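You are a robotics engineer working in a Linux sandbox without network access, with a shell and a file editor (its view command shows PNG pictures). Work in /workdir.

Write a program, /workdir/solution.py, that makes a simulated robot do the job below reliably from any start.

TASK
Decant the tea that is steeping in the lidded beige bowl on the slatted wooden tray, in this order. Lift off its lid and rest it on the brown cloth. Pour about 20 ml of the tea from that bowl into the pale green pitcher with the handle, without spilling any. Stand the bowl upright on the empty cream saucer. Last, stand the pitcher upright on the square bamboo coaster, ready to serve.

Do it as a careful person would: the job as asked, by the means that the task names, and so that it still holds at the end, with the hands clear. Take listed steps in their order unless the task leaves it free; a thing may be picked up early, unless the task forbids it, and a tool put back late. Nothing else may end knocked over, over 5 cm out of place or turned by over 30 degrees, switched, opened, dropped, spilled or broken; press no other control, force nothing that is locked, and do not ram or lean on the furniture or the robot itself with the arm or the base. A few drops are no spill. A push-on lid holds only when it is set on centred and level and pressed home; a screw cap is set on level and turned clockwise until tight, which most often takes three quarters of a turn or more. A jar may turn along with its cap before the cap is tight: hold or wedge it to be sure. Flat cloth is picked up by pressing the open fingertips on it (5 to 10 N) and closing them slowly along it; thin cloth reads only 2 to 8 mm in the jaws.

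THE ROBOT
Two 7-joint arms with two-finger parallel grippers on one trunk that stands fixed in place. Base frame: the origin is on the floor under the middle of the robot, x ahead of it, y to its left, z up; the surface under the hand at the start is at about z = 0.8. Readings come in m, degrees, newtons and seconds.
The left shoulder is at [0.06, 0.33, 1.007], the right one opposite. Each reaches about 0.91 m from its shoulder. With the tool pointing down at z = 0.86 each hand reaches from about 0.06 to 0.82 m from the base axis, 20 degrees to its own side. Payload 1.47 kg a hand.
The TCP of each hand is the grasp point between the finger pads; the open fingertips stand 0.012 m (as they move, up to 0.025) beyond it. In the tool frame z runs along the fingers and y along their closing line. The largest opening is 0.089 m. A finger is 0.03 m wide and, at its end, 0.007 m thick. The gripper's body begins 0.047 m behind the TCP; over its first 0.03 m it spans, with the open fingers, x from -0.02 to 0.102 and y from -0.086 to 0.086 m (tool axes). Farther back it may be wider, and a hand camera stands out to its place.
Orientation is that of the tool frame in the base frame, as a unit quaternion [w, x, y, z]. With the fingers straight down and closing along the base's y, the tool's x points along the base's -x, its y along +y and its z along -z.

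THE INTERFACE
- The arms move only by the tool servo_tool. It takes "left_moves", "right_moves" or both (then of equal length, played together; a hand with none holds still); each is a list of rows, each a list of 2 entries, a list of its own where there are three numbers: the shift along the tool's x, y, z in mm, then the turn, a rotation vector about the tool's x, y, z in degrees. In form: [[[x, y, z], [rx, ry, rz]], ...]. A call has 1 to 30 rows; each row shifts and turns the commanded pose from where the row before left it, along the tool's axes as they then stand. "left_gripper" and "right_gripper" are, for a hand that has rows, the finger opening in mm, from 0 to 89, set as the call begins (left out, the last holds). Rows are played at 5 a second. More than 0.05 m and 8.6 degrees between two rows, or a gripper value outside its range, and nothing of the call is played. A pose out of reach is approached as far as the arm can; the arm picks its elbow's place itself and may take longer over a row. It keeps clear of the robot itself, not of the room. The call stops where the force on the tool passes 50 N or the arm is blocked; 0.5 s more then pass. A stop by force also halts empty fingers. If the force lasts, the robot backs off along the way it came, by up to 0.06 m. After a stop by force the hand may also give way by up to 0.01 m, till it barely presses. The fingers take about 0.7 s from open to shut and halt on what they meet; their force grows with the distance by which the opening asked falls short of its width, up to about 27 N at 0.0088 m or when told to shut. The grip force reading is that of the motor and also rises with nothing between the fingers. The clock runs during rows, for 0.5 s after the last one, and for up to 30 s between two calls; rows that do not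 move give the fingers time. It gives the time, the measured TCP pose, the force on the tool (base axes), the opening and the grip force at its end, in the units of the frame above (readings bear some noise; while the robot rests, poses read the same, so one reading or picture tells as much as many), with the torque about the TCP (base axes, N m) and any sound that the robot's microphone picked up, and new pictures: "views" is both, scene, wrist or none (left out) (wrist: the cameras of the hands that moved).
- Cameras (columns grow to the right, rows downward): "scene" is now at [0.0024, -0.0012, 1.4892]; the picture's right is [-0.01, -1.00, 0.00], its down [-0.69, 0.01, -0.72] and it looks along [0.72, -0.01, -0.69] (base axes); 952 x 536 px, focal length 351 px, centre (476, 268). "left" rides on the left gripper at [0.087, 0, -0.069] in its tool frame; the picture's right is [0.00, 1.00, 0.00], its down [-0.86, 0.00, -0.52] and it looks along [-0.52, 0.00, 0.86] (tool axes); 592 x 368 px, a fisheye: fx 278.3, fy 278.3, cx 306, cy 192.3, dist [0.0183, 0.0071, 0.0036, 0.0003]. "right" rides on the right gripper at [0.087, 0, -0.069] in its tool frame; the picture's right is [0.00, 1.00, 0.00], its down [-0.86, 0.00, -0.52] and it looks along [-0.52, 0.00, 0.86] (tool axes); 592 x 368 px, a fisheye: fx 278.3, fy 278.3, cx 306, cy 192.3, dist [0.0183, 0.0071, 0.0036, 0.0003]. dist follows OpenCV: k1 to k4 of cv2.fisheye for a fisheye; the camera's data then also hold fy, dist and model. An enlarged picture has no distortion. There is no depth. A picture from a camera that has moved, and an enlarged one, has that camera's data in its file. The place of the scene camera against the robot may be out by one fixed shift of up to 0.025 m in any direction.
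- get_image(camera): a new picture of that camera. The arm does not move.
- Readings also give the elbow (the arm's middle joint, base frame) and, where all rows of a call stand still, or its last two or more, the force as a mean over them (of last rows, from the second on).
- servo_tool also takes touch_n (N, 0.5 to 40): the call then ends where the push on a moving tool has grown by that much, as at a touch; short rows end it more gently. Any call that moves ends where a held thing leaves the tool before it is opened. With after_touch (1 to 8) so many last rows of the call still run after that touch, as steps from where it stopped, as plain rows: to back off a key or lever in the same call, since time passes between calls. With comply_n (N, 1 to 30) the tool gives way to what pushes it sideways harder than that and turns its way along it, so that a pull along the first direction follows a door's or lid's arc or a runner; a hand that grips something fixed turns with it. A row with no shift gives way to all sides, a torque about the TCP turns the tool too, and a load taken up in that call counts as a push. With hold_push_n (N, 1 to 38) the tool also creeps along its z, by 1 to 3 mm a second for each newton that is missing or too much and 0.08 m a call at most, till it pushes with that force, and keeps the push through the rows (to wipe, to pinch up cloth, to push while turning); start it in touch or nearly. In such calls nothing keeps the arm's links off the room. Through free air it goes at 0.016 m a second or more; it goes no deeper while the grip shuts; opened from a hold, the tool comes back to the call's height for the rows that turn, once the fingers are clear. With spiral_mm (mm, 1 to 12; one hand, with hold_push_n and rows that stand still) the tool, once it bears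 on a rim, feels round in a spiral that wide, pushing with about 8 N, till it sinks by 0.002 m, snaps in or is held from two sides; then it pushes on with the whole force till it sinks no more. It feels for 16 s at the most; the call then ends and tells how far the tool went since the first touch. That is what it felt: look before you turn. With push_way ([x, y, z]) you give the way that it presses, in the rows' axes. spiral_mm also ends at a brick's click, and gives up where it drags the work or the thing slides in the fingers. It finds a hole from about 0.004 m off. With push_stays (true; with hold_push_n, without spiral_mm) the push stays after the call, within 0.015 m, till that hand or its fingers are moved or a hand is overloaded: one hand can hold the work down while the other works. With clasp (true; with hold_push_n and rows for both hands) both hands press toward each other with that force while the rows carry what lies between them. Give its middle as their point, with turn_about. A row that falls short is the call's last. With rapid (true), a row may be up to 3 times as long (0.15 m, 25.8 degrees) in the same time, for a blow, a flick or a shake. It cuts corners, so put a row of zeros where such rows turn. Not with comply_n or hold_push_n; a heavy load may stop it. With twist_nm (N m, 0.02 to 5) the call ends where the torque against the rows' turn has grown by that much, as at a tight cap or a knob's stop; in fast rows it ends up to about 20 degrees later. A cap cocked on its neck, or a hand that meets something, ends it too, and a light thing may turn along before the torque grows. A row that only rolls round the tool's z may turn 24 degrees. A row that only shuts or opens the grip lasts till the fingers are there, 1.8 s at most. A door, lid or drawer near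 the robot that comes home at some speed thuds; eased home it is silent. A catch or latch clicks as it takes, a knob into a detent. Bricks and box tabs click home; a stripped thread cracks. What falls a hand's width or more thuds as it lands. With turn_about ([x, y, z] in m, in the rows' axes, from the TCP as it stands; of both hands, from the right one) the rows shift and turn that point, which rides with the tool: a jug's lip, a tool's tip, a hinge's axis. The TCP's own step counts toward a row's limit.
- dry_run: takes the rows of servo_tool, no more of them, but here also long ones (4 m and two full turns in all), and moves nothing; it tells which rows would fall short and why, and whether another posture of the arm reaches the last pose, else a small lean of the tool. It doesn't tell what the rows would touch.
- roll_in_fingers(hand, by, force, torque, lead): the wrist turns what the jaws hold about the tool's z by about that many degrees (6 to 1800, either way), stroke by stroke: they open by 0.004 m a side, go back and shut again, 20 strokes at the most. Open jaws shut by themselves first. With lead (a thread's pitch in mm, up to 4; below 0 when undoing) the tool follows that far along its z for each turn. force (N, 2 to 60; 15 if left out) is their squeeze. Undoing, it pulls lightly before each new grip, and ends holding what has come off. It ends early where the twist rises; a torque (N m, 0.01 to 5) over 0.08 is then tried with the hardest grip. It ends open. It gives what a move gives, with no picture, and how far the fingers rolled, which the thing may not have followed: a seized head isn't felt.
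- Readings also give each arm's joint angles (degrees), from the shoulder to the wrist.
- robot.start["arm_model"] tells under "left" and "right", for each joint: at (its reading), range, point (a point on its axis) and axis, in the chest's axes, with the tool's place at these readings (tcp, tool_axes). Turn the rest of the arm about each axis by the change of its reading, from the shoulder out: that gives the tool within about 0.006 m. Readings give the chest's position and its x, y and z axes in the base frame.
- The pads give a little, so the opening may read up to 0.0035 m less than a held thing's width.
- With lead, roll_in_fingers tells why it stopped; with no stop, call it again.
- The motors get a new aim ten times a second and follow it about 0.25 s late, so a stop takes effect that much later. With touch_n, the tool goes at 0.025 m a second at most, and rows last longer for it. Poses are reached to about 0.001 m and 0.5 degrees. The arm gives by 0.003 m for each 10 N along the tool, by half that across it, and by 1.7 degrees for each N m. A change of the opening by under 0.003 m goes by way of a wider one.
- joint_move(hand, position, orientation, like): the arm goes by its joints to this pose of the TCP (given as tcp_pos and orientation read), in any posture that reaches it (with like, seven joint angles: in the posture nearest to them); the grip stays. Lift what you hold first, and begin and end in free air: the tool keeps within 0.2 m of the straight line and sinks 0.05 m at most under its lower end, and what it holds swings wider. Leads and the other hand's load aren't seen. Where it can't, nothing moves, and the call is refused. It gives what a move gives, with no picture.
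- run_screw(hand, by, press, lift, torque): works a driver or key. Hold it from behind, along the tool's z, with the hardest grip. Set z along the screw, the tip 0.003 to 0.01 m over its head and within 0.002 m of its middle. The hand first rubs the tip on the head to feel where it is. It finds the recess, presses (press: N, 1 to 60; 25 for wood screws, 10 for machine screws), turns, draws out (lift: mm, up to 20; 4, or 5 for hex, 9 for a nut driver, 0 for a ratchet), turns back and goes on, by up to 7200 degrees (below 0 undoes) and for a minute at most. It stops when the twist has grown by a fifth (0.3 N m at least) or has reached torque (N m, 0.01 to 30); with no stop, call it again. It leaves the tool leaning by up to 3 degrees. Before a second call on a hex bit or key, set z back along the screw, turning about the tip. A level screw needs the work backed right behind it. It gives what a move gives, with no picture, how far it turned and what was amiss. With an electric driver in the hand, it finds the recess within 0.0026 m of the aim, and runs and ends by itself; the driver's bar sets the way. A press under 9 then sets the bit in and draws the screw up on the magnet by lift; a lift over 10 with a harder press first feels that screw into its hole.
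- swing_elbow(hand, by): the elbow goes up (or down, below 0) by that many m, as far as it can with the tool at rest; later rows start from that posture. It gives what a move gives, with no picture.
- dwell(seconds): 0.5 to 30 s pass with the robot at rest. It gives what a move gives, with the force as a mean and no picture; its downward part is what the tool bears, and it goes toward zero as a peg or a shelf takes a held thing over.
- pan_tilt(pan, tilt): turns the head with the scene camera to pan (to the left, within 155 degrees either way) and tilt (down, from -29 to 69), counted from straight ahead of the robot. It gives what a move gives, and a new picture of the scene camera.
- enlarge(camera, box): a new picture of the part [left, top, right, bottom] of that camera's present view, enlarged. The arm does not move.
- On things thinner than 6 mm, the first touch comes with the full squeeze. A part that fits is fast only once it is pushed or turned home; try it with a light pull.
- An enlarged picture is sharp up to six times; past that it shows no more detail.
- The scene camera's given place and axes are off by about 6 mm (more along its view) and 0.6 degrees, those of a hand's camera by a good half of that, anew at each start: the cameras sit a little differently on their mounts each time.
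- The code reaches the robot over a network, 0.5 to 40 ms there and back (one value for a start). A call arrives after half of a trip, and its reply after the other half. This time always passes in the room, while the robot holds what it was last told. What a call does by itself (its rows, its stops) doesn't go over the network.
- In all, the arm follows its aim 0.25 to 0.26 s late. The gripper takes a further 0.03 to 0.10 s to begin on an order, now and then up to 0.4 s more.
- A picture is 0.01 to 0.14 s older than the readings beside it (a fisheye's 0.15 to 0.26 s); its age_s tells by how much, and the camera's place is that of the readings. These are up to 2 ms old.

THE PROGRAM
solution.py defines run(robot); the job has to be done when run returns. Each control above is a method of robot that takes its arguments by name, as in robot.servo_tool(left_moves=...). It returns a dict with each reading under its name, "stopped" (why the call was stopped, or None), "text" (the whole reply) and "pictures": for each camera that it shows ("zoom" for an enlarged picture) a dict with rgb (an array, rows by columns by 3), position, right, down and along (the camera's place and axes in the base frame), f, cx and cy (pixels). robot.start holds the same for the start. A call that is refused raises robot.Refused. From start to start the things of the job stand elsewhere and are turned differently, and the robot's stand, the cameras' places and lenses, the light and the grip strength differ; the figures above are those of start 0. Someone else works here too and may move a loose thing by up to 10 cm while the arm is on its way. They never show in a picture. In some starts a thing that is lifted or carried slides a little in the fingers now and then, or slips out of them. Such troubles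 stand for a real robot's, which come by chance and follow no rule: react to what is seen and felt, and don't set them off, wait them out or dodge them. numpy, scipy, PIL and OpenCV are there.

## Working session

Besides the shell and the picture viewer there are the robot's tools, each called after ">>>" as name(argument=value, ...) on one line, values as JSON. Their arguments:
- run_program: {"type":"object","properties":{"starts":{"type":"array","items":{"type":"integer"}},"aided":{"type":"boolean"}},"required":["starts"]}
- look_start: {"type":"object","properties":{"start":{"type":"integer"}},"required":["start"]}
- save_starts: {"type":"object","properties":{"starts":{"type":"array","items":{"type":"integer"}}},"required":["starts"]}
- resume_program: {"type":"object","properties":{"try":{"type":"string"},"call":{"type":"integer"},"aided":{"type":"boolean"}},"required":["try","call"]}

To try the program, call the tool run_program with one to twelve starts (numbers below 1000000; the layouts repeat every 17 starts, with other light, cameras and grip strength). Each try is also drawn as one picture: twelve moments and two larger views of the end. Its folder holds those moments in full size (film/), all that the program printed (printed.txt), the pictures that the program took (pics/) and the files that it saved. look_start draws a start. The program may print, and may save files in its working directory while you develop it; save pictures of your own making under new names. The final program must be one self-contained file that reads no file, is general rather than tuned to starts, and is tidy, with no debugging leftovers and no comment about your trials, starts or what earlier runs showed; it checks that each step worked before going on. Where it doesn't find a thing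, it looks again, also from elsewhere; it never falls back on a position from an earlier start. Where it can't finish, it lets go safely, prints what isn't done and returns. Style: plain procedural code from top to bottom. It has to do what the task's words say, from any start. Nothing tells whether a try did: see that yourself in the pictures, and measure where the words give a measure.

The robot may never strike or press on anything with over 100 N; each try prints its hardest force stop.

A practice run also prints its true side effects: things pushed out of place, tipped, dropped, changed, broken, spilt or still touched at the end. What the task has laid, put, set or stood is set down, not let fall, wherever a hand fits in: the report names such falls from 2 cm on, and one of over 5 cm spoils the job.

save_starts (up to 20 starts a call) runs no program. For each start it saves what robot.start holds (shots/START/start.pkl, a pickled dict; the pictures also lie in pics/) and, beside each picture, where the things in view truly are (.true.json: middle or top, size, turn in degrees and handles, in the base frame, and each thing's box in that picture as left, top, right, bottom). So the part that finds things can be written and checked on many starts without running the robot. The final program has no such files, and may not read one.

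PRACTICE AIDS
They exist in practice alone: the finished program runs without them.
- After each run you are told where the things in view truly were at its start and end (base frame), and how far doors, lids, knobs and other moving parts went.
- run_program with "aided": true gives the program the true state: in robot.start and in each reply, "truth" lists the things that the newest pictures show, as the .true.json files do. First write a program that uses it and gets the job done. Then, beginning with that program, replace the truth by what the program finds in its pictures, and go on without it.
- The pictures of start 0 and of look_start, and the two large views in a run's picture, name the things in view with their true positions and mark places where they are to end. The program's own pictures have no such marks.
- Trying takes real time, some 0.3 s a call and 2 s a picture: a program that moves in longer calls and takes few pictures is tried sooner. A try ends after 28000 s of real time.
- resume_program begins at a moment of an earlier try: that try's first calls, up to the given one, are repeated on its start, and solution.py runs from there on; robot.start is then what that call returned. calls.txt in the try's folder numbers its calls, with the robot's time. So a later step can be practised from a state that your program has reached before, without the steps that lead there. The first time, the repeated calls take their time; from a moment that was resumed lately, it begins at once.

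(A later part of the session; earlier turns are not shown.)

>>> run_program(starts=[300,301,302,303,304,305,306,307,308,309])

```text
start 300: the program ran to its end; ended at 185 s after 104 calls; force stops 0; side effects: none; picture: runs/067_start300/film.png
truly, at the start (base frame, m): gaiwan lid middle [0.674, -0.177, 0.909], turned -90.0 degrees; tea cloth middle [0.563, 0.282, 0.803]; gaiwan bowl middle [0.674, -0.177, 0.878], turned -90.0 degrees; tea pitcher middle [0.444, -0.098, 0.837], turned 175.0 degrees; gaiwan saucer middle [0.756, -0.153, 0.857], turned -90.0 degrees; bamboo coaster middle [0.326, -0.238, 0.804], turned 73.0 degrees; tea cup middle [0.61, -0.005, 0.866], turned -90.0 degrees; third tassel lock tip middle [0.536, -0.176, 0.842], turned to 0.1 degrees (shut -80.0, open 80.0); second tassel lock tip middle [0.537, -0.169, 0.843], turned to 0.1 degrees (shut -80.0, open 80.0); fourth tassel lock tip middle [0.538, -0.184, 0.842], turned to 0.0 degrees (shut -80.0, open 80.0); first tassel lock tip middle [0.535, -0.161, 0.841], turned to 1.1 degrees (shut -80.0, open 80.0); third tassel lock middle [0.568, -0.182, 0.858], turned to -0.1 degrees (shut -80.0, open 80.0); fifth tassel lock tip middle [0.538, -0.191, 0.84], turned to 0.0 degrees (shut -80.0, open 80.0); second tassel lock middle [0.569, -0.178, 0.858], turned to -0.1 degrees (shut -80.0, open 80.0); fifth tassel lock middle [0.568, -0.191, 0.857], turned to -0.1 degrees (shut -80.0, open 80.0); first tassel lock middle [0.569, -0.173, 0.857], turned to -0.1 degrees (shut -80.0, open 80.0)
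truly, at the end (base frame, m): gaiwan lid middle [0.564, 0.283, 0.816], turned -53.0 degrees; tea cloth middle [0.563, 0.282, 0.803]; gaiwan bowl middle [0.757, -0.154, 0.882], turned -97.0 degrees; tea pitcher middle [0.317, -0.224, 0.841], turned 116.0 degrees; gaiwan saucer middle [0.757, -0.153, 0.857], turned -91.0 degrees; bamboo coaster middle [0.326, -0.238, 0.804], turned 73.0 degrees; fifth tassel lock middle [0.568, -0.191, 0.857], turned to -0.5 degrees (shut -80.0, open 80.0); fourth tassel lock middle [0.568, -0.187, 0.858], turned to -0.5 degrees (shut -80.0, open 80.0); third tassel lock middle [0.568, -0.182, 0.858], turned to -0.5 degrees (shut -80.0, open 80.0); tea scale tare button middle [0.502, 0.515, 0.819], slid to -0.0 (shut 0.0, open 0.002); second tassel lock middle [0.569, -0.178, 0.858], turned to -0.5 degrees (shut -80.0, open 80.0); tassel middle [0.595, -0.189, 0.858], turned to 0.3 degrees (shut -70.0, open 70.0); first tassel lock middle [0.569, -0.173, 0.857], turned to -0.5 degrees (shut -80.0, open 80.0); fifth tassel lock tip middle [0.538, -0.191, 0.841], turned to -0.0 degrees (shut -80.0, open 80.0); fourth tassel lock tip middle [0.538, -0.184, 0.842], turned to -0.0 degrees (shut -80.0, open 80.0); tea spoon middle [0.56, 0.43, 0.807], turned -4.0 degrees
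truly, parts that move: third tassel lock tip turns from -80 (shut) to 80 (open) degrees: 0.1 at the start, 0.1 to 0.3 on the way, 0.3 at the end; second tassel lock tip turns from -80 (shut) to 80 (open) degrees: 0.1 at the start, 0.1 to 0.2 on the way, 0.2 at the end; fourth tassel lock tip turns from -80 (shut) to 80 (open) degrees: 0 at the start, 0 to 0 on the way, -0 at the end; first tassel lock tip turns from -80 (shut) to 80 (open) degrees: 1.1 at the start, 1.1 to 1.4 on the way, 1.4 at the end; third tassel lock turns from -80 (shut) to 80 (open) degrees: -0.1 at the start, -0.5 to -0.1 on the way, -0.5 at the end; fifth tassel lock tip turns from -80 (shut) to 80 (open) degrees: 0 at the start, 0 to 0 on the way, -0 at the end; second tassel lock turns from -80 (shut) to 80 (open) degrees: -0.1 at the start, -0.5 to -0.1 on the way, -0.5 at the end; fifth tassel lock turns from -80 (shut) to 80 (open) degrees: -0.1 at the start, -0.5 to -0.1 on the way, -0.5 at the end
Poured 22 ml.
The tea is decanted and ready to serve.

start 301: the program ran to its end; ended at 190 s after 104 calls; force stops 0; side effects: none; picture: runs/067_start301/film.png
truly, at the start (base frame, m): gaiwan lid middle [0.674, -0.227, 0.909], turned -90.0 degrees; tea cloth middle [0.563, 0.232, 0.803]; gaiwan bowl middle [0.674, -0.227, 0.878], turned -90.0 degrees; tea pitcher middle [0.315, 0.162, 0.837], turned -42.0 degrees; gaiwan saucer middle [0.756, -0.203, 0.857], turned -90.0 degrees; bamboo coaster middle [0.441, -0.324, 0.804], turned 161.0 degrees; third tassel lock tip middle [0.536, -0.226, 0.842], turned to 0.1 degrees (shut -80.0, open 80.0); second tassel lock tip middle [0.537, -0.219, 0.843], turned to 0.1 degrees (shut -80.0, open 80.0); first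 tassel lock tip middle [0.535, -0.211, 0.841], turned to 1.1 degrees (shut -80.0, open 80.0); fourth tassel lock tip middle [0.538, -0.234, 0.842], turned to 0.0 degrees (shut -80.0, open 80.0); fifth tassel lock tip middle [0.538, -0.241, 0.84], turned to 0.0 degrees (shut -80.0, open 80.0); third tassel lock middle [0.568, -0.232, 0.858], turned to -0.1 degrees (shut -80.0, open 80.0); fifth tassel lock middle [0.568, -0.241, 0.857], turned to -0.1 degrees (shut -80.0, open 80.0); first tassel lock middle [0.569, -0.223, 0.857], turned to -0.1 degrees (shut -80.0, open 80.0); tassel middle [0.595, -0.239, 0.858], turned to 0.0 degrees (shut -70.0, open 70.0); first charm coin middle [0.613, -0.245, 0.852], turned to -0.0 degrees (shut -25.0, open 25.0)
truly, at the end (base frame, m): gaiwan lid middle [0.562, 0.234, 0.816], turned -54.0 degrees; tea cloth middle [0.563, 0.232, 0.803]; gaiwan bowl middle [0.753, -0.201, 0.882], turned -99.0 degrees; tea pitcher middle [0.441, -0.338, 0.841], turned -85.0 degrees; gaiwan saucer middle [0.754, -0.202, 0.857], turned -88.0 degrees; bamboo coaster middle [0.441, -0.324, 0.804], turned 161.0 degrees; fifth tassel lock middle [0.568, -0.241, 0.857], turned to -0.3 degrees (shut -80.0, open 80.0); fourth tassel lock middle [0.568, -0.237, 0.858], turned to -0.4 degrees (shut -80.0, open 80.0); third tassel lock middle [0.568, -0.232, 0.858], turned to -0.4 degrees (shut -80.0, open 80.0); second tassel lock middle [0.569, -0.228, 0.858], turned to -0.3 degrees (shut -80.0, open 80.0); tassel middle [0.595, -0.239, 0.858], turned to 0.2 degrees (shut -70.0, open 70.0); first tassel lock middle [0.569, -0.223, 0.857], turned to -0.3 degrees (shut -80.0, open 80.0); fifth tassel lock tip middle [0.538, -0.241, 0.841], turned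 to -0.0 degrees (shut -80.0, open 80.0); fourth tassel lock tip middle [0.538, -0.234, 0.842], turned to -0.0 degrees (shut -80.0, open 80.0); tea scale tare button middle [0.502, 0.465, 0.819], slid to -0.0 (shut 0.0, open 0.002); third tassel lock tip middle [0.536, -0.226, 0.842], turned to 0.3 degrees (shut -80.0, open 80.0)
truly, parts that move: third tassel lock tip turns from -80 (shut) to 80 (open) degrees: 0.1 at the start, 0.1 to 0.3 on the way, 0.3 at the end; second tassel lock tip turns from -80 (shut) to 80 (open) degrees: 0.1 at the start, 0.1 to 0.2 on the way, 0.2 at the end; first tassel lock tip turns from -80 (shut) to 80 (open) degrees: 1.1 at the start, 1.1 to 1.4 on the way, 1.4 at the end; fourth tassel lock tip turns from -80 (shut) to 80 (open) degrees: 0 at the start, 0 to 0 on the way, -0 at the end; fifth tassel lock tip turns from -80 (shut) to 80 (open) degrees: 0 at the start, 0 to 0 on the way, -0 at the end; third tassel lock turns from -80 (shut) to 80 (open) degrees: -0.1 at the start, -0.4 to -0.1 on the way, -0.4 at the end; fifth tassel lock turns from -80 (shut) to 80 (open) degrees: -0.1 at the start, -0.3 to -0.1 on the way, -0.3 at the end; first tassel lock turns from -80 (shut) to 80 (open) degrees: -0.1 at the start, -0.3 to -0.1 on the way, -0.3 at the end
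Poured 20 ml.
The tea is decanted and ready to serve.

start 302: the program ran to its end; ended at 204 s after 114 calls; force stops 0; side effects: none; picture: runs/067_start302/film.png
truly, at the start (base frame, m): gaiwan lid middle [0.674, -0.127, 0.909], turned -90.0 degrees; tea cloth middle [0.563, 0.332, 0.803]; gaiwan bowl middle [0.674, -0.127, 0.878], turned -90.0 degrees; tea pitcher middle [0.332, -0.075, 0.837], turned 67.0 degrees; gaiwan saucer middle [0.756, -0.103, 0.857], turned -90.0 degrees; bamboo coaster middle [0.295, -0.279, 0.804], turned 92.0 degrees; tea cup middle [0.61, 0.045, 0.866], turned -90.0 degrees; first tassel lock tip middle [0.535, -0.111, 0.841], turned to 1.1 degrees (shut -80.0, open 80.0); fifth tassel lock tip middle [0.538, -0.141, 0.84], turned to 0.0 degrees (shut -80.0, open 80.0); third tassel lock tip middle [0.536, -0.126, 0.842], turned to 0.1 degrees (shut -80.0, open 80.0); fourth tassel lock tip middle [0.539, -0.134, 0.842], turned to 0.0 degrees (shut -80.0, open 80.0); second tassel lock tip middle [0.537, -0.119, 0.843], turned to 0.1 degrees (shut -80.0, open 80.0); fifth tassel lock middle [0.568, -0.141, 0.857], turned to -0.1 degrees (shut -80.0, open 80.0); fourth tassel lock middle [0.568, -0.137, 0.858], turned to -0.1 degrees (shut -80.0, open 80.0); third tassel lock middle [0.568, -0.132, 0.858], turned to -0.1 degrees (shut -80.0, open 80.0); first tassel lock middle [0.569, -0.123, 0.857], turned to -0.1 degrees (shut -80.0, open 80.0)
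truly, at the end (base frame, m): gaiwan lid middle [0.563, 0.328, 0.816], turned -88.0 degrees; tea cloth middle [0.563, 0.332, 0.803]; gaiwan bowl middle [0.756, -0.103, 0.882], turned -94.0 degrees; tea pitcher middle [0.294, -0.262, 0.841], turned 98.0 degrees; gaiwan saucer middle [0.757, -0.103, 0.857], turned -91.0 degrees; bamboo coaster middle [0.295, -0.279, 0.804], turned 92.0 degrees; filigree pendant middle [0.542, -0.476, 0.801], turned -52.0 degrees; tea spoon middle [0.56, 0.48, 0.807], turned -4.0 degrees; tea scale tare button middle [0.502, 0.565, 0.819], slid to -0.0 (shut 0.0, open 0.002); yellow paper sheet middle [0.585, -0.47, 0.8]; fifth tassel lock middle [0.568, -0.141, 0.857], turned to -0.6 degrees (shut -80.0, open 80.0); fourth tassel lock middle [0.568, -0.137, 0.858], turned to -0.6 degrees (shut -80.0, open 80.0); burgundy satin cord middle [0.592, -0.478, 0.802]; third tassel lock middle [0.568, -0.132, 0.858], turned to -0.6 degrees (shut -80.0, open 80.0)
truly, parts that move: first tassel lock tip turns from -80 (shut) to 80 (open) degrees: 1.1 at the start, 1.1 to 1.3 on the way, 1.3 at the end; fifth tassel lock tip turns from -80 (shut) to 80 (open) degrees: 0 at the start, 0 to 0 on the way, -0 at the end; third tassel lock tip turns from -80 (shut) to 80 (open) degrees: 0.1 at the start, 0.1 to 0.2 on the way, 0.2 at the end; fourth tassel lock tip turns from -80 (shut) to 80 (open) degrees: 0 at the start, 0 to 0 on the way, -0 at the end; second tassel lock tip turns from -80 (shut) to 80 (open) degrees: 0.1 at the start, 0.1 to 0.2 on the way, 0.2 at the end; fifth tassel lock turns from -80 (shut) to 80 (open) degrees: -0.1 at the start, -0.6 to -0.1 on the way, -0.6 at the end; fourth tassel lock turns from -80 (shut) to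 80 (open) degrees: -0.1 at the start, -0.6 to -0.1 on the way, -0.6 at the end; third tassel lock turns from -80 (shut) to 80 (open) degrees: -0.1 at the start, -0.6 to -0.1 on the way, -0.6 at the end
Poured 20 ml.
The tea is decanted and ready to serve.

start 303: the program ran to its end; ended at 189 s after 104 calls; force stops 0; side effects: none; picture: runs/067_start303/film.png
truly, at the start (base frame, m): gaiwan lid middle [0.674, -0.227, 0.909], turned -90.0 degrees; tea cloth middle [0.563, 0.232, 0.803]; gaiwan bowl middle [0.674, -0.227, 0.878], turned -90.0 degrees; tea pitcher middle [0.379, -0.041, 0.837], turned -88.0 degrees; gaiwan saucer middle [0.756, -0.203, 0.857], turned -90.0 degrees; bamboo coaster middle [0.337, -0.251, 0.804], turned -55.0 degrees; tea cup middle [0.61, -0.055, 0.866], turned -90.0 degrees; third tassel lock tip middle [0.536, -0.226, 0.842], turned to 0.1 degrees (shut -80.0, open 80.0); second tassel lock tip middle [0.537, -0.219, 0.843], turned to 0.1 degrees (shut -80.0, open 80.0); first tassel lock tip middle [0.535, -0.211, 0.841], turned to 1.1 degrees (shut -80.0, open 80.0); fourth tassel lock tip middle [0.538, -0.234, 0.842], turned to 0.0 degrees (shut -80.0, open 80.0); fifth tassel lock tip middle [0.538, -0.241, 0.84], turned to 0.0 degrees (shut -80.0, open 80.0); third tassel lock middle [0.568, -0.232, 0.858], turned to -0.1 degrees (shut -80.0, open 80.0); second tassel lock middle [0.569, -0.228, 0.858], turned to -0.1 degrees (shut -80.0, open 80.0); first tassel lock middle [0.569, -0.223, 0.857], turned to -0.1 degrees (shut -80.0, open 80.0); fifth tassel lock middle [0.568, -0.241, 0.857], turned to -0.1 degrees (shut -80.0, open 80.0)
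truly, at the end (base frame, m): gaiwan lid middle [0.564, 0.234, 0.816], turned -51.0 degrees; tea cloth middle [0.563, 0.232, 0.803]; gaiwan bowl middle [0.756, -0.202, 0.882], turned -101.0 degrees; tea pitcher middle [0.341, -0.265, 0.841], turned -77.0 degrees; gaiwan saucer middle [0.756, -0.203, 0.857], turned -90.0 degrees; bamboo coaster middle [0.337, -0.251, 0.804], turned -55.0 degrees; fifth tassel lock middle [0.568, -0.241, 0.857], turned to -0.5 degrees (shut -80.0, open 80.0); fourth tassel lock middle [0.568, -0.237, 0.858], turned to -0.5 degrees (shut -80.0, open 80.0); third tassel lock middle [0.568, -0.232, 0.858], turned to -0.5 degrees (shut -80.0, open 80.0); second tassel lock middle [0.569, -0.228, 0.858], turned to -0.5 degrees (shut -80.0, open 80.0); tassel middle [0.595, -0.239, 0.858], turned to 0.3 degrees (shut -70.0, open 70.0); first tassel lock middle [0.569, -0.223, 0.857], turned to -0.4 degrees (shut -80.0, open 80.0); fifth tassel lock tip middle [0.538, -0.241, 0.841], turned to -0.0 degrees (shut -80.0, open 80.0); fourth tassel lock tip middle [0.538, -0.234, 0.842], turned to -0.0 degrees (shut -80.0, open 80.0); tea scale tare button middle [0.502, 0.465, 0.819], slid to -0.0 (shut 0.0, open 0.002); third tassel lock tip middle [0.536, -0.226, 0.842], turned to 0.2 degrees (shut -80.0, open 80.0)
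truly, parts that move: third tassel lock tip turns from -80 (shut) to 80 (open) degrees: 0.1 at the start, 0.1 to 0.2 on the way, 0.2 at the end; second tassel lock tip turns from -80 (shut) to 80 (open) degrees: 0.1 at the start, 0.1 to 0.2 on the way, 0.2 at the end; first tassel lock tip turns from -80 (shut) to 80 (open) degrees: 1.1 at the start, 1.1 to 1.3 on the way, 1.3 at the end; fourth tassel lock tip turns from -80 (shut) to 80 (open) degrees: 0 at the start, 0 to 0 on the way, -0 at the end; fifth tassel lock tip turns from -80 (shut) to 80 (open) degrees: 0 at the start, 0 to 0 on the way, -0 at the end; third tassel lock turns from -80 (shut) to 80 (open) degrees: -0.1 at the start, -0.5 to -0.1 on the way, -0.5 at the end; second tassel lock turns from -80 (shut) to 80 (open) degrees: -0.1 at the start, -0.5 to -0.1 on the way, -0.5 at the end; first tassel lock turns from -80 (shut) to 80 (open) degrees: -0.1 at the start, -0.4 to -0.1 on the way, -0.4 at the end
Poured 20 ml.
The tea is decanted and ready to serve.

start 304: the program ran to its end; ended at 188 s after 102 calls; force stops 0; side effects: none; picture: runs/067_start304/film.png
truly, at the start (base frame, m): gaiwan lid middle [0.674, -0.177, 0.909], turned -90.0 degrees; tea cloth middle [0.563, 0.282, 0.803]; gaiwan bowl middle [0.674, -0.177, 0.878], turned -90.0 degrees; tea pitcher middle [0.375, 0.056, 0.837], turned 8.0 degrees; gaiwan saucer middle [0.756, -0.153, 0.857], turned -90.0 degrees; bamboo coaster middle [0.272, -0.112, 0.804], turned -155.0 degrees; third tassel lock tip middle [0.536, -0.176, 0.842], turned to 0.1 degrees (shut -80.0, open 80.0); second tassel lock tip middle [0.537, -0.169, 0.843], turned to 0.1 degrees (shut -80.0, open 80.0); first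 tassel lock tip middle [0.535, -0.161, 0.841], turned to 1.1 degrees (shut -80.0, open 80.0); fourth tassel lock tip middle [0.538, -0.184, 0.842], turned to 0.0 degrees (shut -80.0, open 80.0); third tassel lock middle [0.568, -0.182, 0.858], turned to -0.1 degrees (shut -80.0, open 80.0); second tassel lock middle [0.569, -0.178, 0.858], turned to -0.1 degrees (shut -80.0, open 80.0); fifth tassel lock tip middle [0.538, -0.191, 0.84], turned to 0.0 degrees (shut -80.0, open 80.0); first tassel lock middle [0.569, -0.173, 0.857], turned to -0.1 degrees (shut -80.0, open 80.0); fifth tassel lock middle [0.568, -0.191, 0.857], turned to -0.1 degrees (shut -80.0, open 80.0); tassel middle [0.595, -0.189, 0.858], turned to 0.0 degrees (shut -70.0, open 70.0)
truly, at the end (base frame, m): gaiwan lid middle [0.562, 0.285, 0.816], turned -52.0 degrees; tea cloth middle [0.563, 0.282, 0.803]; gaiwan bowl middle [0.756, -0.153, 0.882], turned -97.0 degrees; tea pitcher middle [0.284, -0.122, 0.841], turned -38.0 degrees; gaiwan saucer middle [0.756, -0.153, 0.857], turned -90.0 degrees; bamboo coaster middle [0.272, -0.112, 0.804], turned -155.0 degrees; fifth tassel lock middle [0.568, -0.191, 0.857], turned to -0.4 degrees (shut -80.0, open 80.0); fourth tassel lock middle [0.568, -0.187, 0.858], turned to -0.4 degrees (shut -80.0, open 80.0); third tassel lock middle [0.568, -0.182, 0.858], turned to -0.4 degrees (shut -80.0, open 80.0); tea scale tare button middle [0.502, 0.515, 0.819], slid to -0.0 (shut 0.0, open 0.002); second tassel lock middle [0.569, -0.178, 0.858], turned to -0.4 degrees (shut -80.0, open 80.0); tassel middle [0.595, -0.189, 0.858], turned to 0.2 degrees (shut -70.0, open 70.0); first tassel lock middle [0.569, -0.173, 0.857], turned to -0.4 degrees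 (shut -80.0, open 80.0); fifth tassel lock tip middle [0.538, -0.191, 0.841], turned to -0.0 degrees (shut -80.0, open 80.0); fourth tassel lock tip middle [0.538, -0.184, 0.842], turned to -0.1 degrees (shut -80.0, open 80.0); tea spoon middle [0.56, 0.43, 0.807], turned -4.0 degrees
truly, parts that move: third tassel lock tip turns from -80 (shut) to 80 (open) degrees: 0.1 at the start, 0.1 to 0.2 on the way, 0.2 at the end; second tassel lock tip turns from -80 (shut) to 80 (open) degrees: 0.1 at the start, 0.1 to 0.2 on the way, 0.2 at the end; first tassel lock tip turns from -80 (shut) to 80 (open) degrees: 1.1 at the start, 1.1 to 1.4 on the way, 1.4 at the end; fourth tassel lock tip turns from -80 (shut) to 80 (open) degrees: 0 at the start, -0.1 to 0 on the way, -0.1 at the end; third tassel lock turns from -80 (shut) to 80 (open) degrees: -0.1 at the start, -0.4 to -0.1 on the way, -0.4 at the end; second tassel lock turns from -80 (shut) to 80 (open) degrees: -0.1 at the start, -0.4 to -0.1 on the way, -0.4 at the end; fifth tassel lock tip turns from -80 (shut) to 80 (open) degrees: 0 at the start, 0 to 0 on the way, -0 at the end; first tassel lock turns from -80 (shut) to 80 (open) degrees: -0.1 at the start, -0.4 to -0.1 on the way, -0.4 at the end
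Poured 20 ml.
The tea is decanted and ready to serve.

start 305: the program ran to its end; ended at 187 s after 102 calls; force stops 0; side effects: none; picture: runs/067_start305/film.png
truly, at the start (base frame, m): gaiwan lid middle [0.674, -0.177, 0.909], turned -90.0 degrees; tea cloth middle [0.563, 0.282, 0.803]; gaiwan bowl middle [0.674, -0.177, 0.878], turned -90.0 degrees; tea pitcher middle [0.356, 0.202, 0.837], turned -109.0 degrees; gaiwan saucer middle [0.756, -0.153, 0.857], turned -90.0 degrees; bamboo coaster middle [0.298, -0.08, 0.804], turned 23.0 degrees; first tassel lock tip middle [0.535, -0.161, 0.841], turned to 1.1 degrees (shut -80.0, open 80.0); second tassel lock tip middle [0.537, -0.169, 0.843], turned to 0.1 degrees (shut -80.0, open 80.0); third tassel lock tip middle [0.536, -0.176, 0.842], turned to 0.1 degrees (shut -80.0, open 80.0); second tassel lock middle [0.569, -0.178, 0.858], turned to -0.1 degrees (shut -80.0, open 80.0); third tassel lock middle [0.568, -0.182, 0.858], turned to -0.1 degrees (shut -80.0, open 80.0); first tassel lock middle [0.569, -0.173, 0.857], turned to -0.1 degrees (shut -80.0, open 80.0); fourth tassel lock tip middle [0.538, -0.184, 0.842], turned to 0.0 degrees (shut -80.0, open 80.0); fourth tassel lock middle [0.568, -0.187, 0.858], turned to -0.1 degrees (shut -80.0, open 80.0); fifth tassel lock middle [0.568, -0.191, 0.857], turned to -0.1 degrees (shut -80.0, open 80.0); fifth tassel lock tip middle [0.538, -0.191, 0.84], turned to 0.0 degrees (shut -80.0, open 80.0)
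truly, at the end (base frame, m): gaiwan lid middle [0.565, 0.284, 0.816], turned -53.0 degrees; tea cloth middle [0.563, 0.282, 0.803]; gaiwan bowl middle [0.756, -0.151, 0.882], turned -97.0 degrees; tea pitcher middle [0.31, -0.089, 0.841], turned -48.0 degrees; gaiwan saucer middle [0.756, -0.153, 0.857], turned -90.0 degrees; bamboo coaster middle [0.298, -0.08, 0.804], turned 23.0 degrees; fifth tassel lock middle [0.568, -0.191, 0.857], turned to -0.4 degrees (shut -80.0, open 80.0); fourth tassel lock middle [0.568, -0.187, 0.858], turned to -0.4 degrees (shut -80.0, open 80.0); third tassel lock middle [0.568, -0.182, 0.858], turned to -0.4 degrees (shut -80.0, open 80.0); tea scale tare button middle [0.502, 0.515, 0.819], slid to -0.0 (shut 0.0, open 0.002); second tassel lock middle [0.569, -0.178, 0.858], turned to -0.4 degrees (shut -80.0, open 80.0); tassel middle [0.595, -0.189, 0.858], turned to 0.2 degrees (shut -70.0, open 70.0); first tassel lock middle [0.569, -0.173, 0.857], turned to -0.4 degrees (shut -80.0, open 80.0); fifth tassel lock tip middle [0.538, -0.191, 0.841], turned to -0.0 degrees (shut -80.0, open 80.0); fourth tassel lock tip middle [0.538, -0.184, 0.842], turned to -0.0 degrees (shut -80.0, open 80.0); tea spoon middle [0.56, 0.43, 0.807], turned -4.0 degrees
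truly, parts that move: first tassel lock tip turns from -80 (shut) to 80 (open) degrees: 1.1 at the start, 1.1 to 1.2 on the way, 1.2 at the end; second tassel lock tip turns from -80 (shut) to 80 (open) degrees: 0.1 at the start, 0.1 to 0.2 on the way, 0.2 at the end; third tassel lock tip turns from -80 (shut) to 80 (open) degrees: 0.1 at the start, 0.1 to 0.2 on the way, 0.2 at the end; second tassel lock turns from -80 (shut) to 80 (open) degrees: -0.1 at the start, -0.4 to -0.1 on the way, -0.4 at the end; third tassel lock turns from -80 (shut) to 80 (open) degrees: -0.1 at the start, -0.4 to -0.1 on the way, -0.4 at the end; first tassel lock turns from -80 (shut) to 80 (open) degrees: -0.1 at the start, -0.4 to -0.1 on the way, -0.4 at the end; fourth tassel lock tip turns from -80 (shut) to 80 (open) degrees: 0 at the start, 0 to 0 on the way, -0 at the end; fourth tassel lock turns from -80 (shut) to 80 (open) degrees: -0.1 at the start, -0.4 to -0.1 on the way, -0.4 at the end
Poured 19 ml.
The tea is decanted and ready to serve.

start 306: the program ran to its end; ended at 268 s after 210 calls; force stops 0; side effects: pitcher tipped; spilled 15 ml or g; spilled 15 ml, and the words allow no drop; something was spilt; picture: runs/067_start306/film.png
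truly, at the start (base frame, m): gaiwan lid middle [0.674, -0.177, 0.909], turned -90.0 degrees; tea cloth middle [0.563, 0.282, 0.803]; gaiwan bowl middle [0.674, -0.177, 0.878], turned -90.0 degrees; tea pitcher middle [0.37, -0.004, 0.837], turned 112.0 degrees; gaiwan saucer middle [0.756, -0.153, 0.857], turned -90.0 degrees; bamboo coaster middle [0.407, -0.232, 0.804], turned 33.0 degrees; third tassel lock tip middle [0.536, -0.176, 0.842], turned to 0.1 degrees (shut -80.0, open 80.0); second tassel lock tip middle [0.537, -0.169, 0.843], turned to 0.1 degrees (shut -80.0, open 80.0); fourth tassel lock tip middle [0.538, -0.184, 0.842], turned to 0.0 degrees (shut -80.0, open 80.0); fifth tassel lock tip middle [0.538, -0.191, 0.84], turned to 0.0 degrees (shut -80.0, open 80.0); first tassel lock tip middle [0.535, -0.161, 0.841], turned to 1.1 degrees (shut -80.0, open 80.0); fourth tassel lock middle [0.568, -0.187, 0.858], turned to -0.1 degrees (shut -80.0, open 80.0); third tassel lock middle [0.568, -0.182, 0.858], turned to -0.1 degrees (shut -80.0, open 80.0); fifth tassel lock middle [0.568, -0.191, 0.857], turned to -0.1 degrees (shut -80.0, open 80.0); second tassel lock middle [0.569, -0.178, 0.858], turned to -0.1 degrees (shut -80.0, open 80.0); first tassel lock middle [0.569, -0.173, 0.857], turned to -0.1 degrees (shut -80.0, open 80.0)
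truly, at the end (base frame, m): gaiwan lid middle [0.565, 0.286, 0.816], turned -53.0 degrees; tea cloth middle [0.563, 0.282, 0.803]; gaiwan bowl middle [0.756, -0.153, 0.882], turned -96.0 degrees; tea pitcher middle [0.402, -0.116, 0.831], turned -179.0 degrees; gaiwan saucer middle [0.756, -0.153, 0.857], turned -90.0 degrees; bamboo coaster middle [0.407, -0.232, 0.804], turned 33.0 degrees; fifth tassel lock middle [0.568, -0.191, 0.857], turned to -0.5 degrees (shut -80.0, open 80.0); fourth tassel lock middle [0.568, -0.187, 0.858], turned to -0.6 degrees (shut -80.0, open 80.0); third tassel lock middle [0.568, -0.182, 0.858], turned to -0.5 degrees (shut -80.0, open 80.0); tea scale tare button middle [0.502, 0.515, 0.819], slid to -0.0 (shut 0.0, open 0.002); second tassel lock middle [0.569, -0.178, 0.858], turned to -0.5 degrees (shut -80.0, open 80.0); tassel middle [0.595, -0.189, 0.858], turned to 0.3 degrees (shut -70.0, open 70.0); first tassel lock middle [0.569, -0.173, 0.857], turned to -0.5 degrees (shut -80.0, open 80.0); fifth tassel lock tip middle [0.538, -0.191, 0.841], turned to -0.0 degrees (shut -80.0, open 80.0); fourth tassel lock tip middle [0.538, -0.184, 0.842], turned to -0.0 degrees (shut -80.0, open 80.0); tea spoon middle [0.56, 0.43, 0.807], turned -4.0 degrees
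truly, parts that move: third tassel lock tip turns from -80 (shut) to 80 (open) degrees: 0.1 at the start, 0.1 to 0.3 on the way, 0.3 at the end; second tassel lock tip turns from -80 (shut) to 80 (open) degrees: 0.1 at the start, 0.1 to 0.2 on the way, 0.2 at the end; fourth tassel lock tip turns from -80 (shut) to 80 (open) degrees: 0 at the start, 0 to 0 on the way, -0 at the end; fifth tassel lock tip turns from -80 (shut) to 80 (open) degrees: 0 at the start, 0 to 0 on the way, -0 at the end; first tassel lock tip turns from -80 (shut) to 80 (open) degrees: 1.1 at the start, 1.1 to 1.4 on the way, 1.4 at the end; fourth tassel lock turns from -80 (shut) to 80 (open) degrees: -0.1 at the start, -0.6 to -0.1 on the way, -0.6 at the end; third tassel lock turns from -80 (shut) to 80 (open) degrees: -0.1 at the start, -0.5 to -0.1 on the way, -0.5 at the end; fifth tassel lock turns from -80 (shut) to 80 (open) degrees: -0.1 at the start, -0.5 to -0.1 on the way, -0.5 at the end
Poured 20 ml.
stand_pitcher: the pitcher is not in the fingers
stand_pitcher: can't see the pitcher
search_again: can't see the pitcher
stand_pitcher: can't see the pitcher
search_again: can't see the pitcher
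stand_pitcher: can't see the pitcher
search_again: can't see the pitcher
stand_pitcher: can't see the pitcher
search_again: can't see the pitcher
stand_pitcher: can't see the pitcher
search_again: can't see the pitcher
Not done: pitcher on the coaster.

start 307: the program ran to its end; ended at 184 s after 102 calls; force stops 0; side effects: none; picture: runs/067_start307/film.png
truly, at the start (base frame, m): gaiwan lid middle [0.674, -0.177, 0.909], turned -90.0 degrees; tea cloth middle [0.563, 0.282, 0.803]; gaiwan bowl middle [0.674, -0.177, 0.878], turned -90.0 degrees; tea pitcher middle [0.406, 0.113, 0.837], turned 78.0 degrees; gaiwan saucer middle [0.768, -0.155, 0.857], turned -11.0 degrees; bamboo coaster middle [0.235, -0.218, 0.804], turned 5.0 degrees; tea cup middle [0.61, -0.005, 0.866], turned -90.0 degrees; green leaf middle [0.681, 0.027, 0.851], turned -90.0 degrees; first tassel lock tip middle [0.535, -0.161, 0.841], turned to 1.1 degrees (shut -80.0, open 80.0); filigree pendant middle [0.542, -0.526, 0.801], turned -52.0 degrees; second tassel lock tip middle [0.537, -0.169, 0.843], turned to 0.1 degrees (shut -80.0, open 80.0); tea cup middle [0.635, -0.112, 0.866], turned -90.0 degrees; third tassel lock tip middle [0.536, -0.176, 0.842], turned to 0.1 degrees (shut -80.0, open 80.0); first tassel lock middle [0.569, -0.173, 0.857], turned to -0.1 degrees (shut -80.0, open 80.0); second tassel lock middle [0.569, -0.178, 0.858], turned to -0.1 degrees (shut -80.0, open 80.0); third tassel lock middle [0.568, -0.182, 0.858], turned to -0.1 degrees (shut -80.0, open 80.0)
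truly, at the end (base frame, m): gaiwan lid middle [0.564, 0.284, 0.816], turned -53.0 degrees; tea cloth middle [0.563, 0.282, 0.803]; gaiwan bowl middle [0.768, -0.155, 0.882], turned -98.0 degrees; tea pitcher middle [0.226, -0.205, 0.841], turned 120.0 degrees; gaiwan saucer middle [0.769, -0.155, 0.857], turned -11.0 degrees; bamboo coaster middle [0.235, -0.218, 0.804], turned 5.0 degrees; fifth tassel lock middle [0.568, -0.191, 0.857], turned to -0.7 degrees (shut -80.0, open 80.0); fourth tassel lock middle [0.568, -0.187, 0.858], turned to -0.7 degrees (shut -80.0, open 80.0); third tassel lock middle [0.568, -0.182, 0.858], turned to -0.7 degrees (shut -80.0, open 80.0); tea scale tare button middle [0.502, 0.515, 0.819], slid to -0.0 (shut 0.0, open 0.002); second tassel lock middle [0.569, -0.178, 0.858], turned to -0.7 degrees (shut -80.0, open 80.0); tassel middle [0.595, -0.189, 0.858], turned to 0.4 degrees (shut -70.0, open 70.0); first tassel lock middle [0.569, -0.173, 0.857], turned to -0.7 degrees (shut -80.0, open 80.0); fifth tassel lock tip middle [0.538, -0.191, 0.841], turned to -0.0 degrees (shut -80.0, open 80.0); fourth tassel lock tip middle [0.538, -0.184, 0.842], turned to -0.0 degrees (shut -80.0, open 80.0); tea spoon middle [0.56, 0.43, 0.807], turned -4.0 degrees
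truly, parts that move: first tassel lock tip turns from -80 (shut) to 80 (open) degrees: 1.1 at the start, 1.1 to 1.4 on the way, 1.4 at the end; second tassel lock tip turns from -80 (shut) to 80 (open) degrees: 0.1 at the start, 0.1 to 0.2 on the way, 0.2 at the end; third tassel lock tip turns from -80 (shut) to 80 (open) degrees: 0.1 at the start, 0.1 to 0.2 on the way, 0.2 at the end; first tassel lock turns from -80 (shut) to 80 (open) degrees: -0.1 at the start, -0.7 to -0.1 on the way, -0.7 at the end; second tassel lock turns from -80 (shut) to 80 (open) degrees: -0.1 at the start, -0.7 to -0.1 on the way, -0.7 at the end; third tassel lock turns from -80 (shut) to 80 (open) degrees: -0.1 at the start, -0.7 to -0.1 on the way, -0.7 at the end; tea scale tare button slides from 0 (shut) to 2 (open) mm: -0 at the start, -0 to -0 on the way, -0 at the end; fifth tassel lock turns from -80 (shut) to 80 (open) degrees: -0.1 at the start, -0.7 to -0.1 on the way, -0.7 at the end
Poured 21 ml.
The tea is decanted and ready to serve.

start 308: the program ran to its end; ended at 187 s after 102 calls; force stops 0; side effects: none; picture: runs/067_start308/film.png
truly, at the start (base frame, m): gaiwan lid middle [0.674, -0.177, 0.909], turned -90.0 degrees; tea cloth middle [0.563, 0.282, 0.803]; gaiwan bowl middle [0.674, -0.177, 0.878], turned -90.0 degrees; tea pitcher middle [0.258, 0.004, 0.837], turned 138.0 degrees; gaiwan saucer middle [0.756, -0.153, 0.857], turned -90.0 degrees; bamboo coaster middle [0.442, -0.126, 0.804], turned 131.0 degrees; tea cup middle [0.61, -0.005, 0.866], turned -90.0 degrees; green leaf middle [0.681, 0.027, 0.851], turned -90.0 degrees; third tassel lock tip middle [0.536, -0.176, 0.842], turned to 0.1 degrees (shut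 -80.0, open 80.0); second tassel lock tip middle [0.537, -0.169, 0.843], turned to 0.1 degrees (shut -80.0, open 80.0); first tassel lock tip middle [0.535, -0.161, 0.841], turned to 1.1 degrees (shut -80.0, open 80.0); third tassel lock middle [0.568, -0.182, 0.858], turned to -0.1 degrees (shut -80.0, open 80.0); fourth tassel lock tip middle [0.538, -0.184, 0.842], turned to 0.0 degrees (shut -80.0, open 80.0); second tassel lock middle [0.569, -0.178, 0.858], turned to -0.1 degrees (shut -80.0, open 80.0); fourth tassel lock middle [0.568, -0.187, 0.858], turned to -0.1 degrees (shut -80.0, open 80.0); first tassel lock middle [0.569, -0.173, 0.857], turned to -0.1 degrees (shut -80.0, open 80.0)
truly, at the end (base frame, m): gaiwan lid middle [0.563, 0.285, 0.816], turned -53.0 degrees; tea cloth middle [0.563, 0.282, 0.803]; gaiwan bowl middle [0.758, -0.153, 0.882], turned -97.0 degrees; tea pitcher middle [0.431, -0.114, 0.841], turned 128.0 degrees; gaiwan saucer middle [0.758, -0.154, 0.857], turned -91.0 degrees; bamboo coaster middle [0.442, -0.126, 0.804], turned 131.0 degrees; fifth tassel lock middle [0.568, -0.191, 0.857], turned to -0.5 degrees (shut -80.0, open 80.0); fourth tassel lock middle [0.568, -0.187, 0.858], turned to -0.5 degrees (shut -80.0, open 80.0); third tassel lock middle [0.568, -0.182, 0.858], turned to -0.5 degrees (shut -80.0, open 80.0); tea scale tare button middle [0.502, 0.515, 0.819], slid to -0.0 (shut 0.0, open 0.002); second tassel lock middle [0.569, -0.178, 0.858], turned to -0.5 degrees (shut -80.0, open 80.0); tassel middle [0.595, -0.189, 0.858], turned to 0.3 degrees (shut -70.0, open 70.0); first tassel lock middle [0.569, -0.173, 0.857], turned to -0.5 degrees (shut -80.0, open 80.0); fifth tassel lock tip middle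 [0.538, -0.191, 0.841], turned to -0.0 degrees (shut -80.0, open 80.0); fourth tassel lock tip middle [0.538, -0.184, 0.842], turned to -0.0 degrees (shut -80.0, open 80.0); tea spoon middle [0.56, 0.43, 0.807], turned -4.0 degrees
truly, parts that move: third tassel lock tip turns from -80 (shut) to 80 (open) degrees: 0.1 at the start, 0.1 to 0.2 on the way, 0.2 at the end; second tassel lock tip turns from -80 (shut) to 80 (open) degrees: 0.1 at the start, 0.1 to 0.2 on the way, 0.2 at the end; first tassel lock tip turns from -80 (shut) to 80 (open) degrees: 1.1 at the start, 1.1 to 1.3 on the way, 1.3 at the end; third tassel lock turns from -80 (shut) to 80 (open) degrees: -0.1 at the start, -0.5 to -0.1 on the way, -0.5 at the end; fourth tassel lock tip turns from -80 (shut) to 80 (open) degrees: 0 at the start, 0 to 0 on the way, -0 at the end; second tassel lock turns from -80 (shut) to 80 (open) degrees: -0.1 at the start, -0.5 to -0.1 on the way, -0.5 at the end; fourth tassel lock turns from -80 (shut) to 80 (open) degrees: -0.1 at the start, -0.5 to -0.1 on the way, -0.5 at the end; first tassel lock turns from -80 (shut) to 80 (open) degrees: -0.1 at the start, -0.5 to -0.1 on the way, -0.5 at the end
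Poured 20 ml.
The tea is decanted and ready to serve.

start 309: the program ran to its end; ended at 187 s after 104 calls; force stops 0; side effects: none; picture: runs/067_start309/film.png
truly, at the start (base frame, m): gaiwan lid middle [0.674, -0.177, 0.909], turned -90.0 degrees; tea cloth middle [0.563, 0.282, 0.803]; gaiwan bowl middle [0.674, -0.177, 0.878], turned -90.0 degrees; tea pitcher middle [0.404, 0.03, 0.837], turned -91.0 degrees; gaiwan saucer middle [0.756, -0.153, 0.857], turned -90.0 degrees; bamboo coaster middle [0.469, -0.311, 0.804], turned -2.0 degrees; tea cup middle [0.61, -0.005, 0.866], turned -90.0 degrees; green leaf middle [0.681, 0.027, 0.851], turned -90.0 degrees; first tassel lock tip middle [0.535, -0.161, 0.841], turned to 1.1 degrees (shut -80.0, open 80.0)
truly, at the end (base frame, m): gaiwan lid middle [0.563, 0.284, 0.816], turned -54.0 degrees; tea cloth middle [0.563, 0.282, 0.803]; gaiwan bowl middle [0.759, -0.155, 0.882], turned -98.0 degrees; tea pitcher middle [0.468, -0.318, 0.841], turned -86.0 degrees; gaiwan saucer middle [0.757, -0.154, 0.857], turned -90.0 degrees; bamboo coaster middle [0.469, -0.311, 0.804], turned -2.0 degrees; fifth tassel lock middle [0.568, -0.191, 0.857], turned to -0.5 degrees (shut -80.0, open 80.0); fourth tassel lock middle [0.568, -0.187, 0.858], turned to -0.6 degrees (shut -80.0, open 80.0); third tassel lock middle [0.568, -0.182, 0.858], turned to -0.6 degrees (shut -80.0, open 80.0); tea scale tare button middle [0.502, 0.515, 0.819], slid to -0.0 (shut 0.0, open 0.002); second tassel lock middle [0.569, -0.178, 0.858], turned to -0.6 degrees (shut -80.0, open 80.0); tassel middle [0.595, -0.189, 0.858], turned to 0.3 degrees (shut -70.0, open 70.0); first tassel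 lock middle [0.569, -0.173, 0.857], turned to -0.5 degrees (shut -80.0, open 80.0); fifth tassel lock tip middle [0.538, -0.191, 0.841], turned to -0.0 degrees (shut -80.0, open 80.0); fourth tassel lock tip middle [0.538, -0.184, 0.842], turned to -0.0 degrees (shut -80.0, open 80.0); tea spoon middle [0.56, 0.43, 0.807], turned -4.0 degrees
truly, parts that move: first tassel lock tip turns from -80 (shut) to 80 (open) degrees: 1.1 at the start, 1.1 to 1.3 on the way, 1.3 at the end; tea scale tare button slides from 0 (shut) to 2 (open) mm: -0 at the start, -0 to -0 on the way, -0 at the end; fifth tassel lock turns from -80 (shut) to 80 (open) degrees: -0.1 at the start, -0.5 to -0.1 on the way, -0.5 at the end; fourth tassel lock turns from -80 (shut) to 80 (open) degrees: -0.1 at the start, -0.6 to -0.1 on the way, -0.6 at the end; third tassel lock turns from -80 (shut) to 80 (open) degrees: -0.1 at the start, -0.6 to -0.1 on the way, -0.6 at the end; second tassel lock turns from -80 (shut) to 80 (open) degrees: -0.1 at the start, -0.6 to -0.1 on the way, -0.6 at the end; tassel turns from -70 (shut) to 70 (open) degrees: 0 at the start, 0 to 0.3 on the way, 0.3 at the end; first tassel lock turns from -80 (shut) to 80 (open) degrees: -0.1 at the start, -0.5 to -0.1 on the way, -0.5 at the end
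Poured 22 ml.
The tea is decanted and ready to serve.
```

View /workdir/runs/067_start306/film.png

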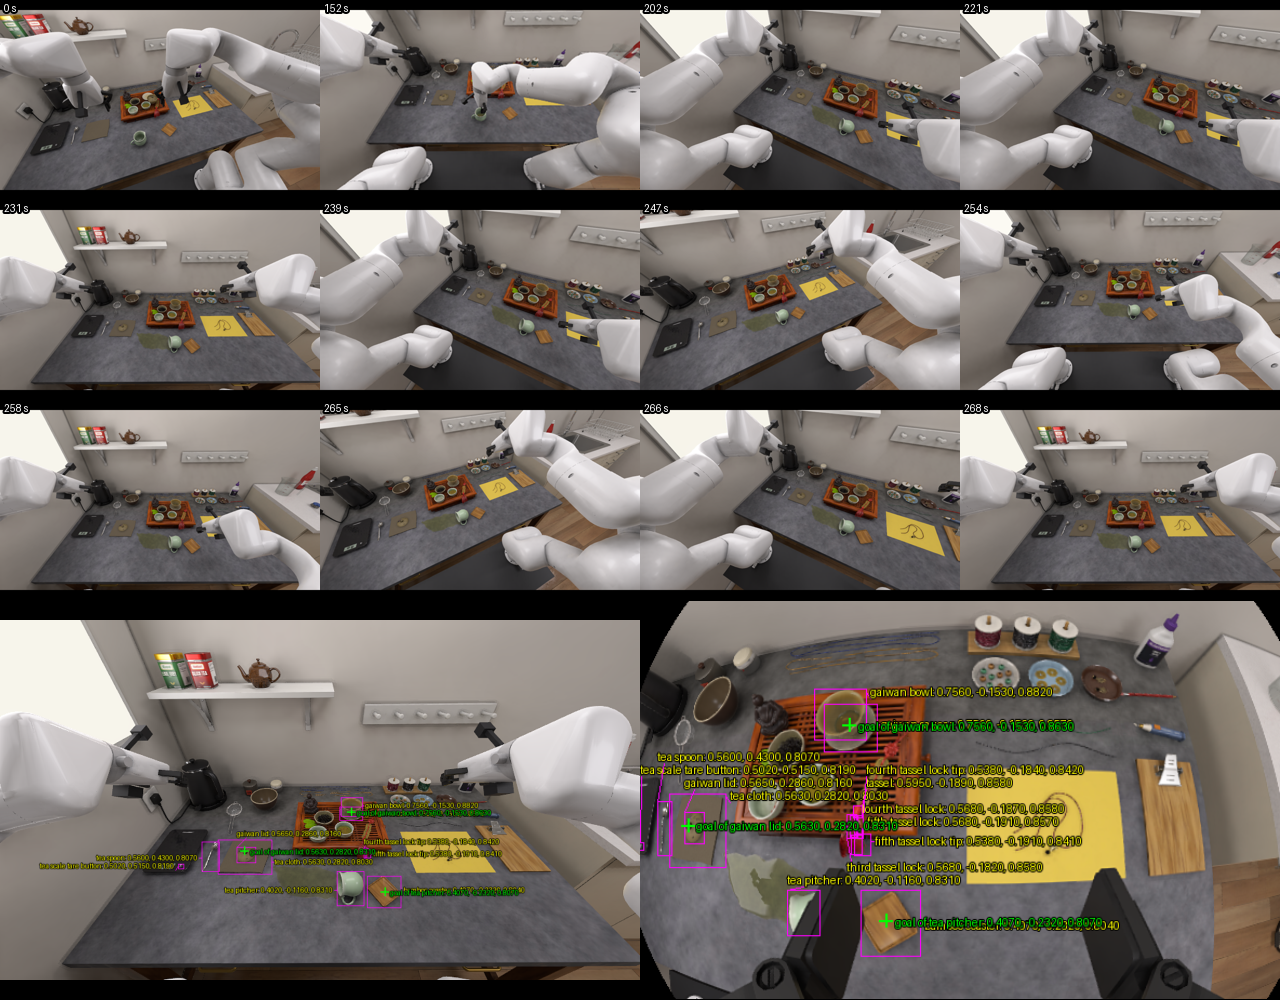

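```bash
cd /workdir; sed -n 82,108p runs/067_start306/calls.txt | cut -c1-160; ls runs/067_start306/pics | head -80 | grep png | tr '\n' ' '; grep -l "SLID pitcher" runs/*/printed.txt | while read f; do echo $f; grep -E "pitcher" $f | cut -c1-150 | head -6; done
```

```text
82 141.4 s servo_tool
83 141.4 s get_image
84 143.7 s servo_tool
85 146.2 s joint_move
86 147.7 s servo_tool
87 147.7 s get_image
88 151.5 s servo_tool
89 153.2 s servo_tool
90 153.2 s get_image
91 158.6 s servo_tool
92 160.0 s servo_tool
93 161.7 s servo_tool
94 164.2 s servo_tool
95 166.2 s servo_tool
96 168.5 s servo_tool
97 169.7 s servo_tool
98 172.6 s servo_tool
99 174.7 s servo_tool
100 177.0 s joint_move
101 177.7 s joint_move
102 179.2 s joint_move
103 180.8 s servo_tool
104 180.8 s get_image
105 180.8 s get_image
106 182.2 s pan_tilt
107 182.3 s get_image
108 183.9 s pan_tilt
000_left.png 000_right.png 000_scene.png 002_left.png 005_right.png 006_scene.png 007_scene.png 010_right.png 013_right.png 015_right.png 018_right.png 020_right.png 023_right.png 031_right.png 040_right.png 045_right.png 049_right.png 054_right.png 061_zoom.png 063_right.png 066_right.png 068_right.png 070_right.png 073_right.png 075_right.png 079_right.png 086_zoom.png 090_right.png 094_right.png 103_right.png 108_right.png 112_right.png 129_right.png 130_scene.png 131_scene.png 132_scene.png 133_scene.png 134_scene.png 135_scene.png 136_scene.png runs/017_start34/printed.txt
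226 SLID pitcher [14.0, -1.0, -10.0] [-200.0, -34.0, 9.0] 0
226 SLID pitcher [-200.0, -34.0, 9.0] [16.0, -1.0, 25.0] 0
228 SLID pitcher [16.0, -1.0, 25.0] [21.0, -8.0, 46.0] 0
229 SLID pitcher [21.0, -8.0, 46.0] [14.0, -1.0, 30.0] 0
234 SLID pitcher [14.0, -1.0, 30.0] [14.0, 1.0, 45.0] 0
runs/020_start39/printed.txt
150 SLID pitcher [-13.0, 0.0, 24.0] [-13.0, 0.0, 27.0] 1
runs/020_start44/printed.txt
149 SLID pitcher [-13.0, 0.0, 24.0] [-12.0, 1.0, 28.0] 1
runs/021_start43/printed.txt
165 SLID pitcher [15.0, -4.0, 22.0] [16.0, -3.0, 27.0] 0
183 stand_pitcher: can't see the coaster
228 SLID pitcher [15.0, -3.0, 23.0] [16.0, -2.0, 27.0] 0
237 stand_pitcher: can't see the coaster
244 SLID pitcher [15.0, -3.0, 27.0] [15.0, -3.0, 32.0] 1
runs/026_start54/printed.txt
182 SLID pitcher [-13.0, 0.0, 22.0] [-13.0, 1.0, 28.0] 0
runs/026_start55/printed.txt
163 SLID pitcher [-12.0, 0.0, 22.0] [-12.0, 1.0, 27.0] 0
runs/026_start61/printed.txt
158 STOP stand_pitcher/sight stopped in row 8 (right hand): the held thing left the tool; the commanded pose is now the measured one
158 SLID pitcher [-14.0, 0.0, 24.0] [133.0, -147.0, 107.0] 82
158 stand_pitcher: the pitcher is not in the fingers
174 stand_pitcher: can't see the pitcher
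188 stand_pitcher: can't see the pitcher
201 stand_pitcher: can't see the pitcher
runs/035_start56/printed.txt
160 SLID pitcher [-13.0, -1.0, -2.0] [-1.0, 3.0, 12.0] 3
runs/038_start67/printed.txt
162 SLID pitcher [-14.0, 0.0, -2.0] [9.0, -1.0, 14.0] 1
165 SLID pitcher [9.0, -1.0, 14.0] [11.0, 0.0, 15.0] 5
186 stand_pitcher: the pitcher is not in the middle of the coaster
runs/044_start63/printed.txt
174 SLID pitcher [-12.0, 2.0, -2.0] [-13.0, 3.0, 1.0] 5
runs/052_start215/printed.txt
160 SLID pitcher [-15.0, 1.0, -2.0] [-8.0, 3.0, 12.0] 6
runs/055_start56/printed.txt
161 SLID pitcher [-9.0, 0.0, 10.0] [2.0, 3.0, 14.0] 0
runs/055_start67/printed.txt
171 SLID pitcher [-14.0, 0.0, -1.0] [-14.0, 2.0, 1.0] 2
```

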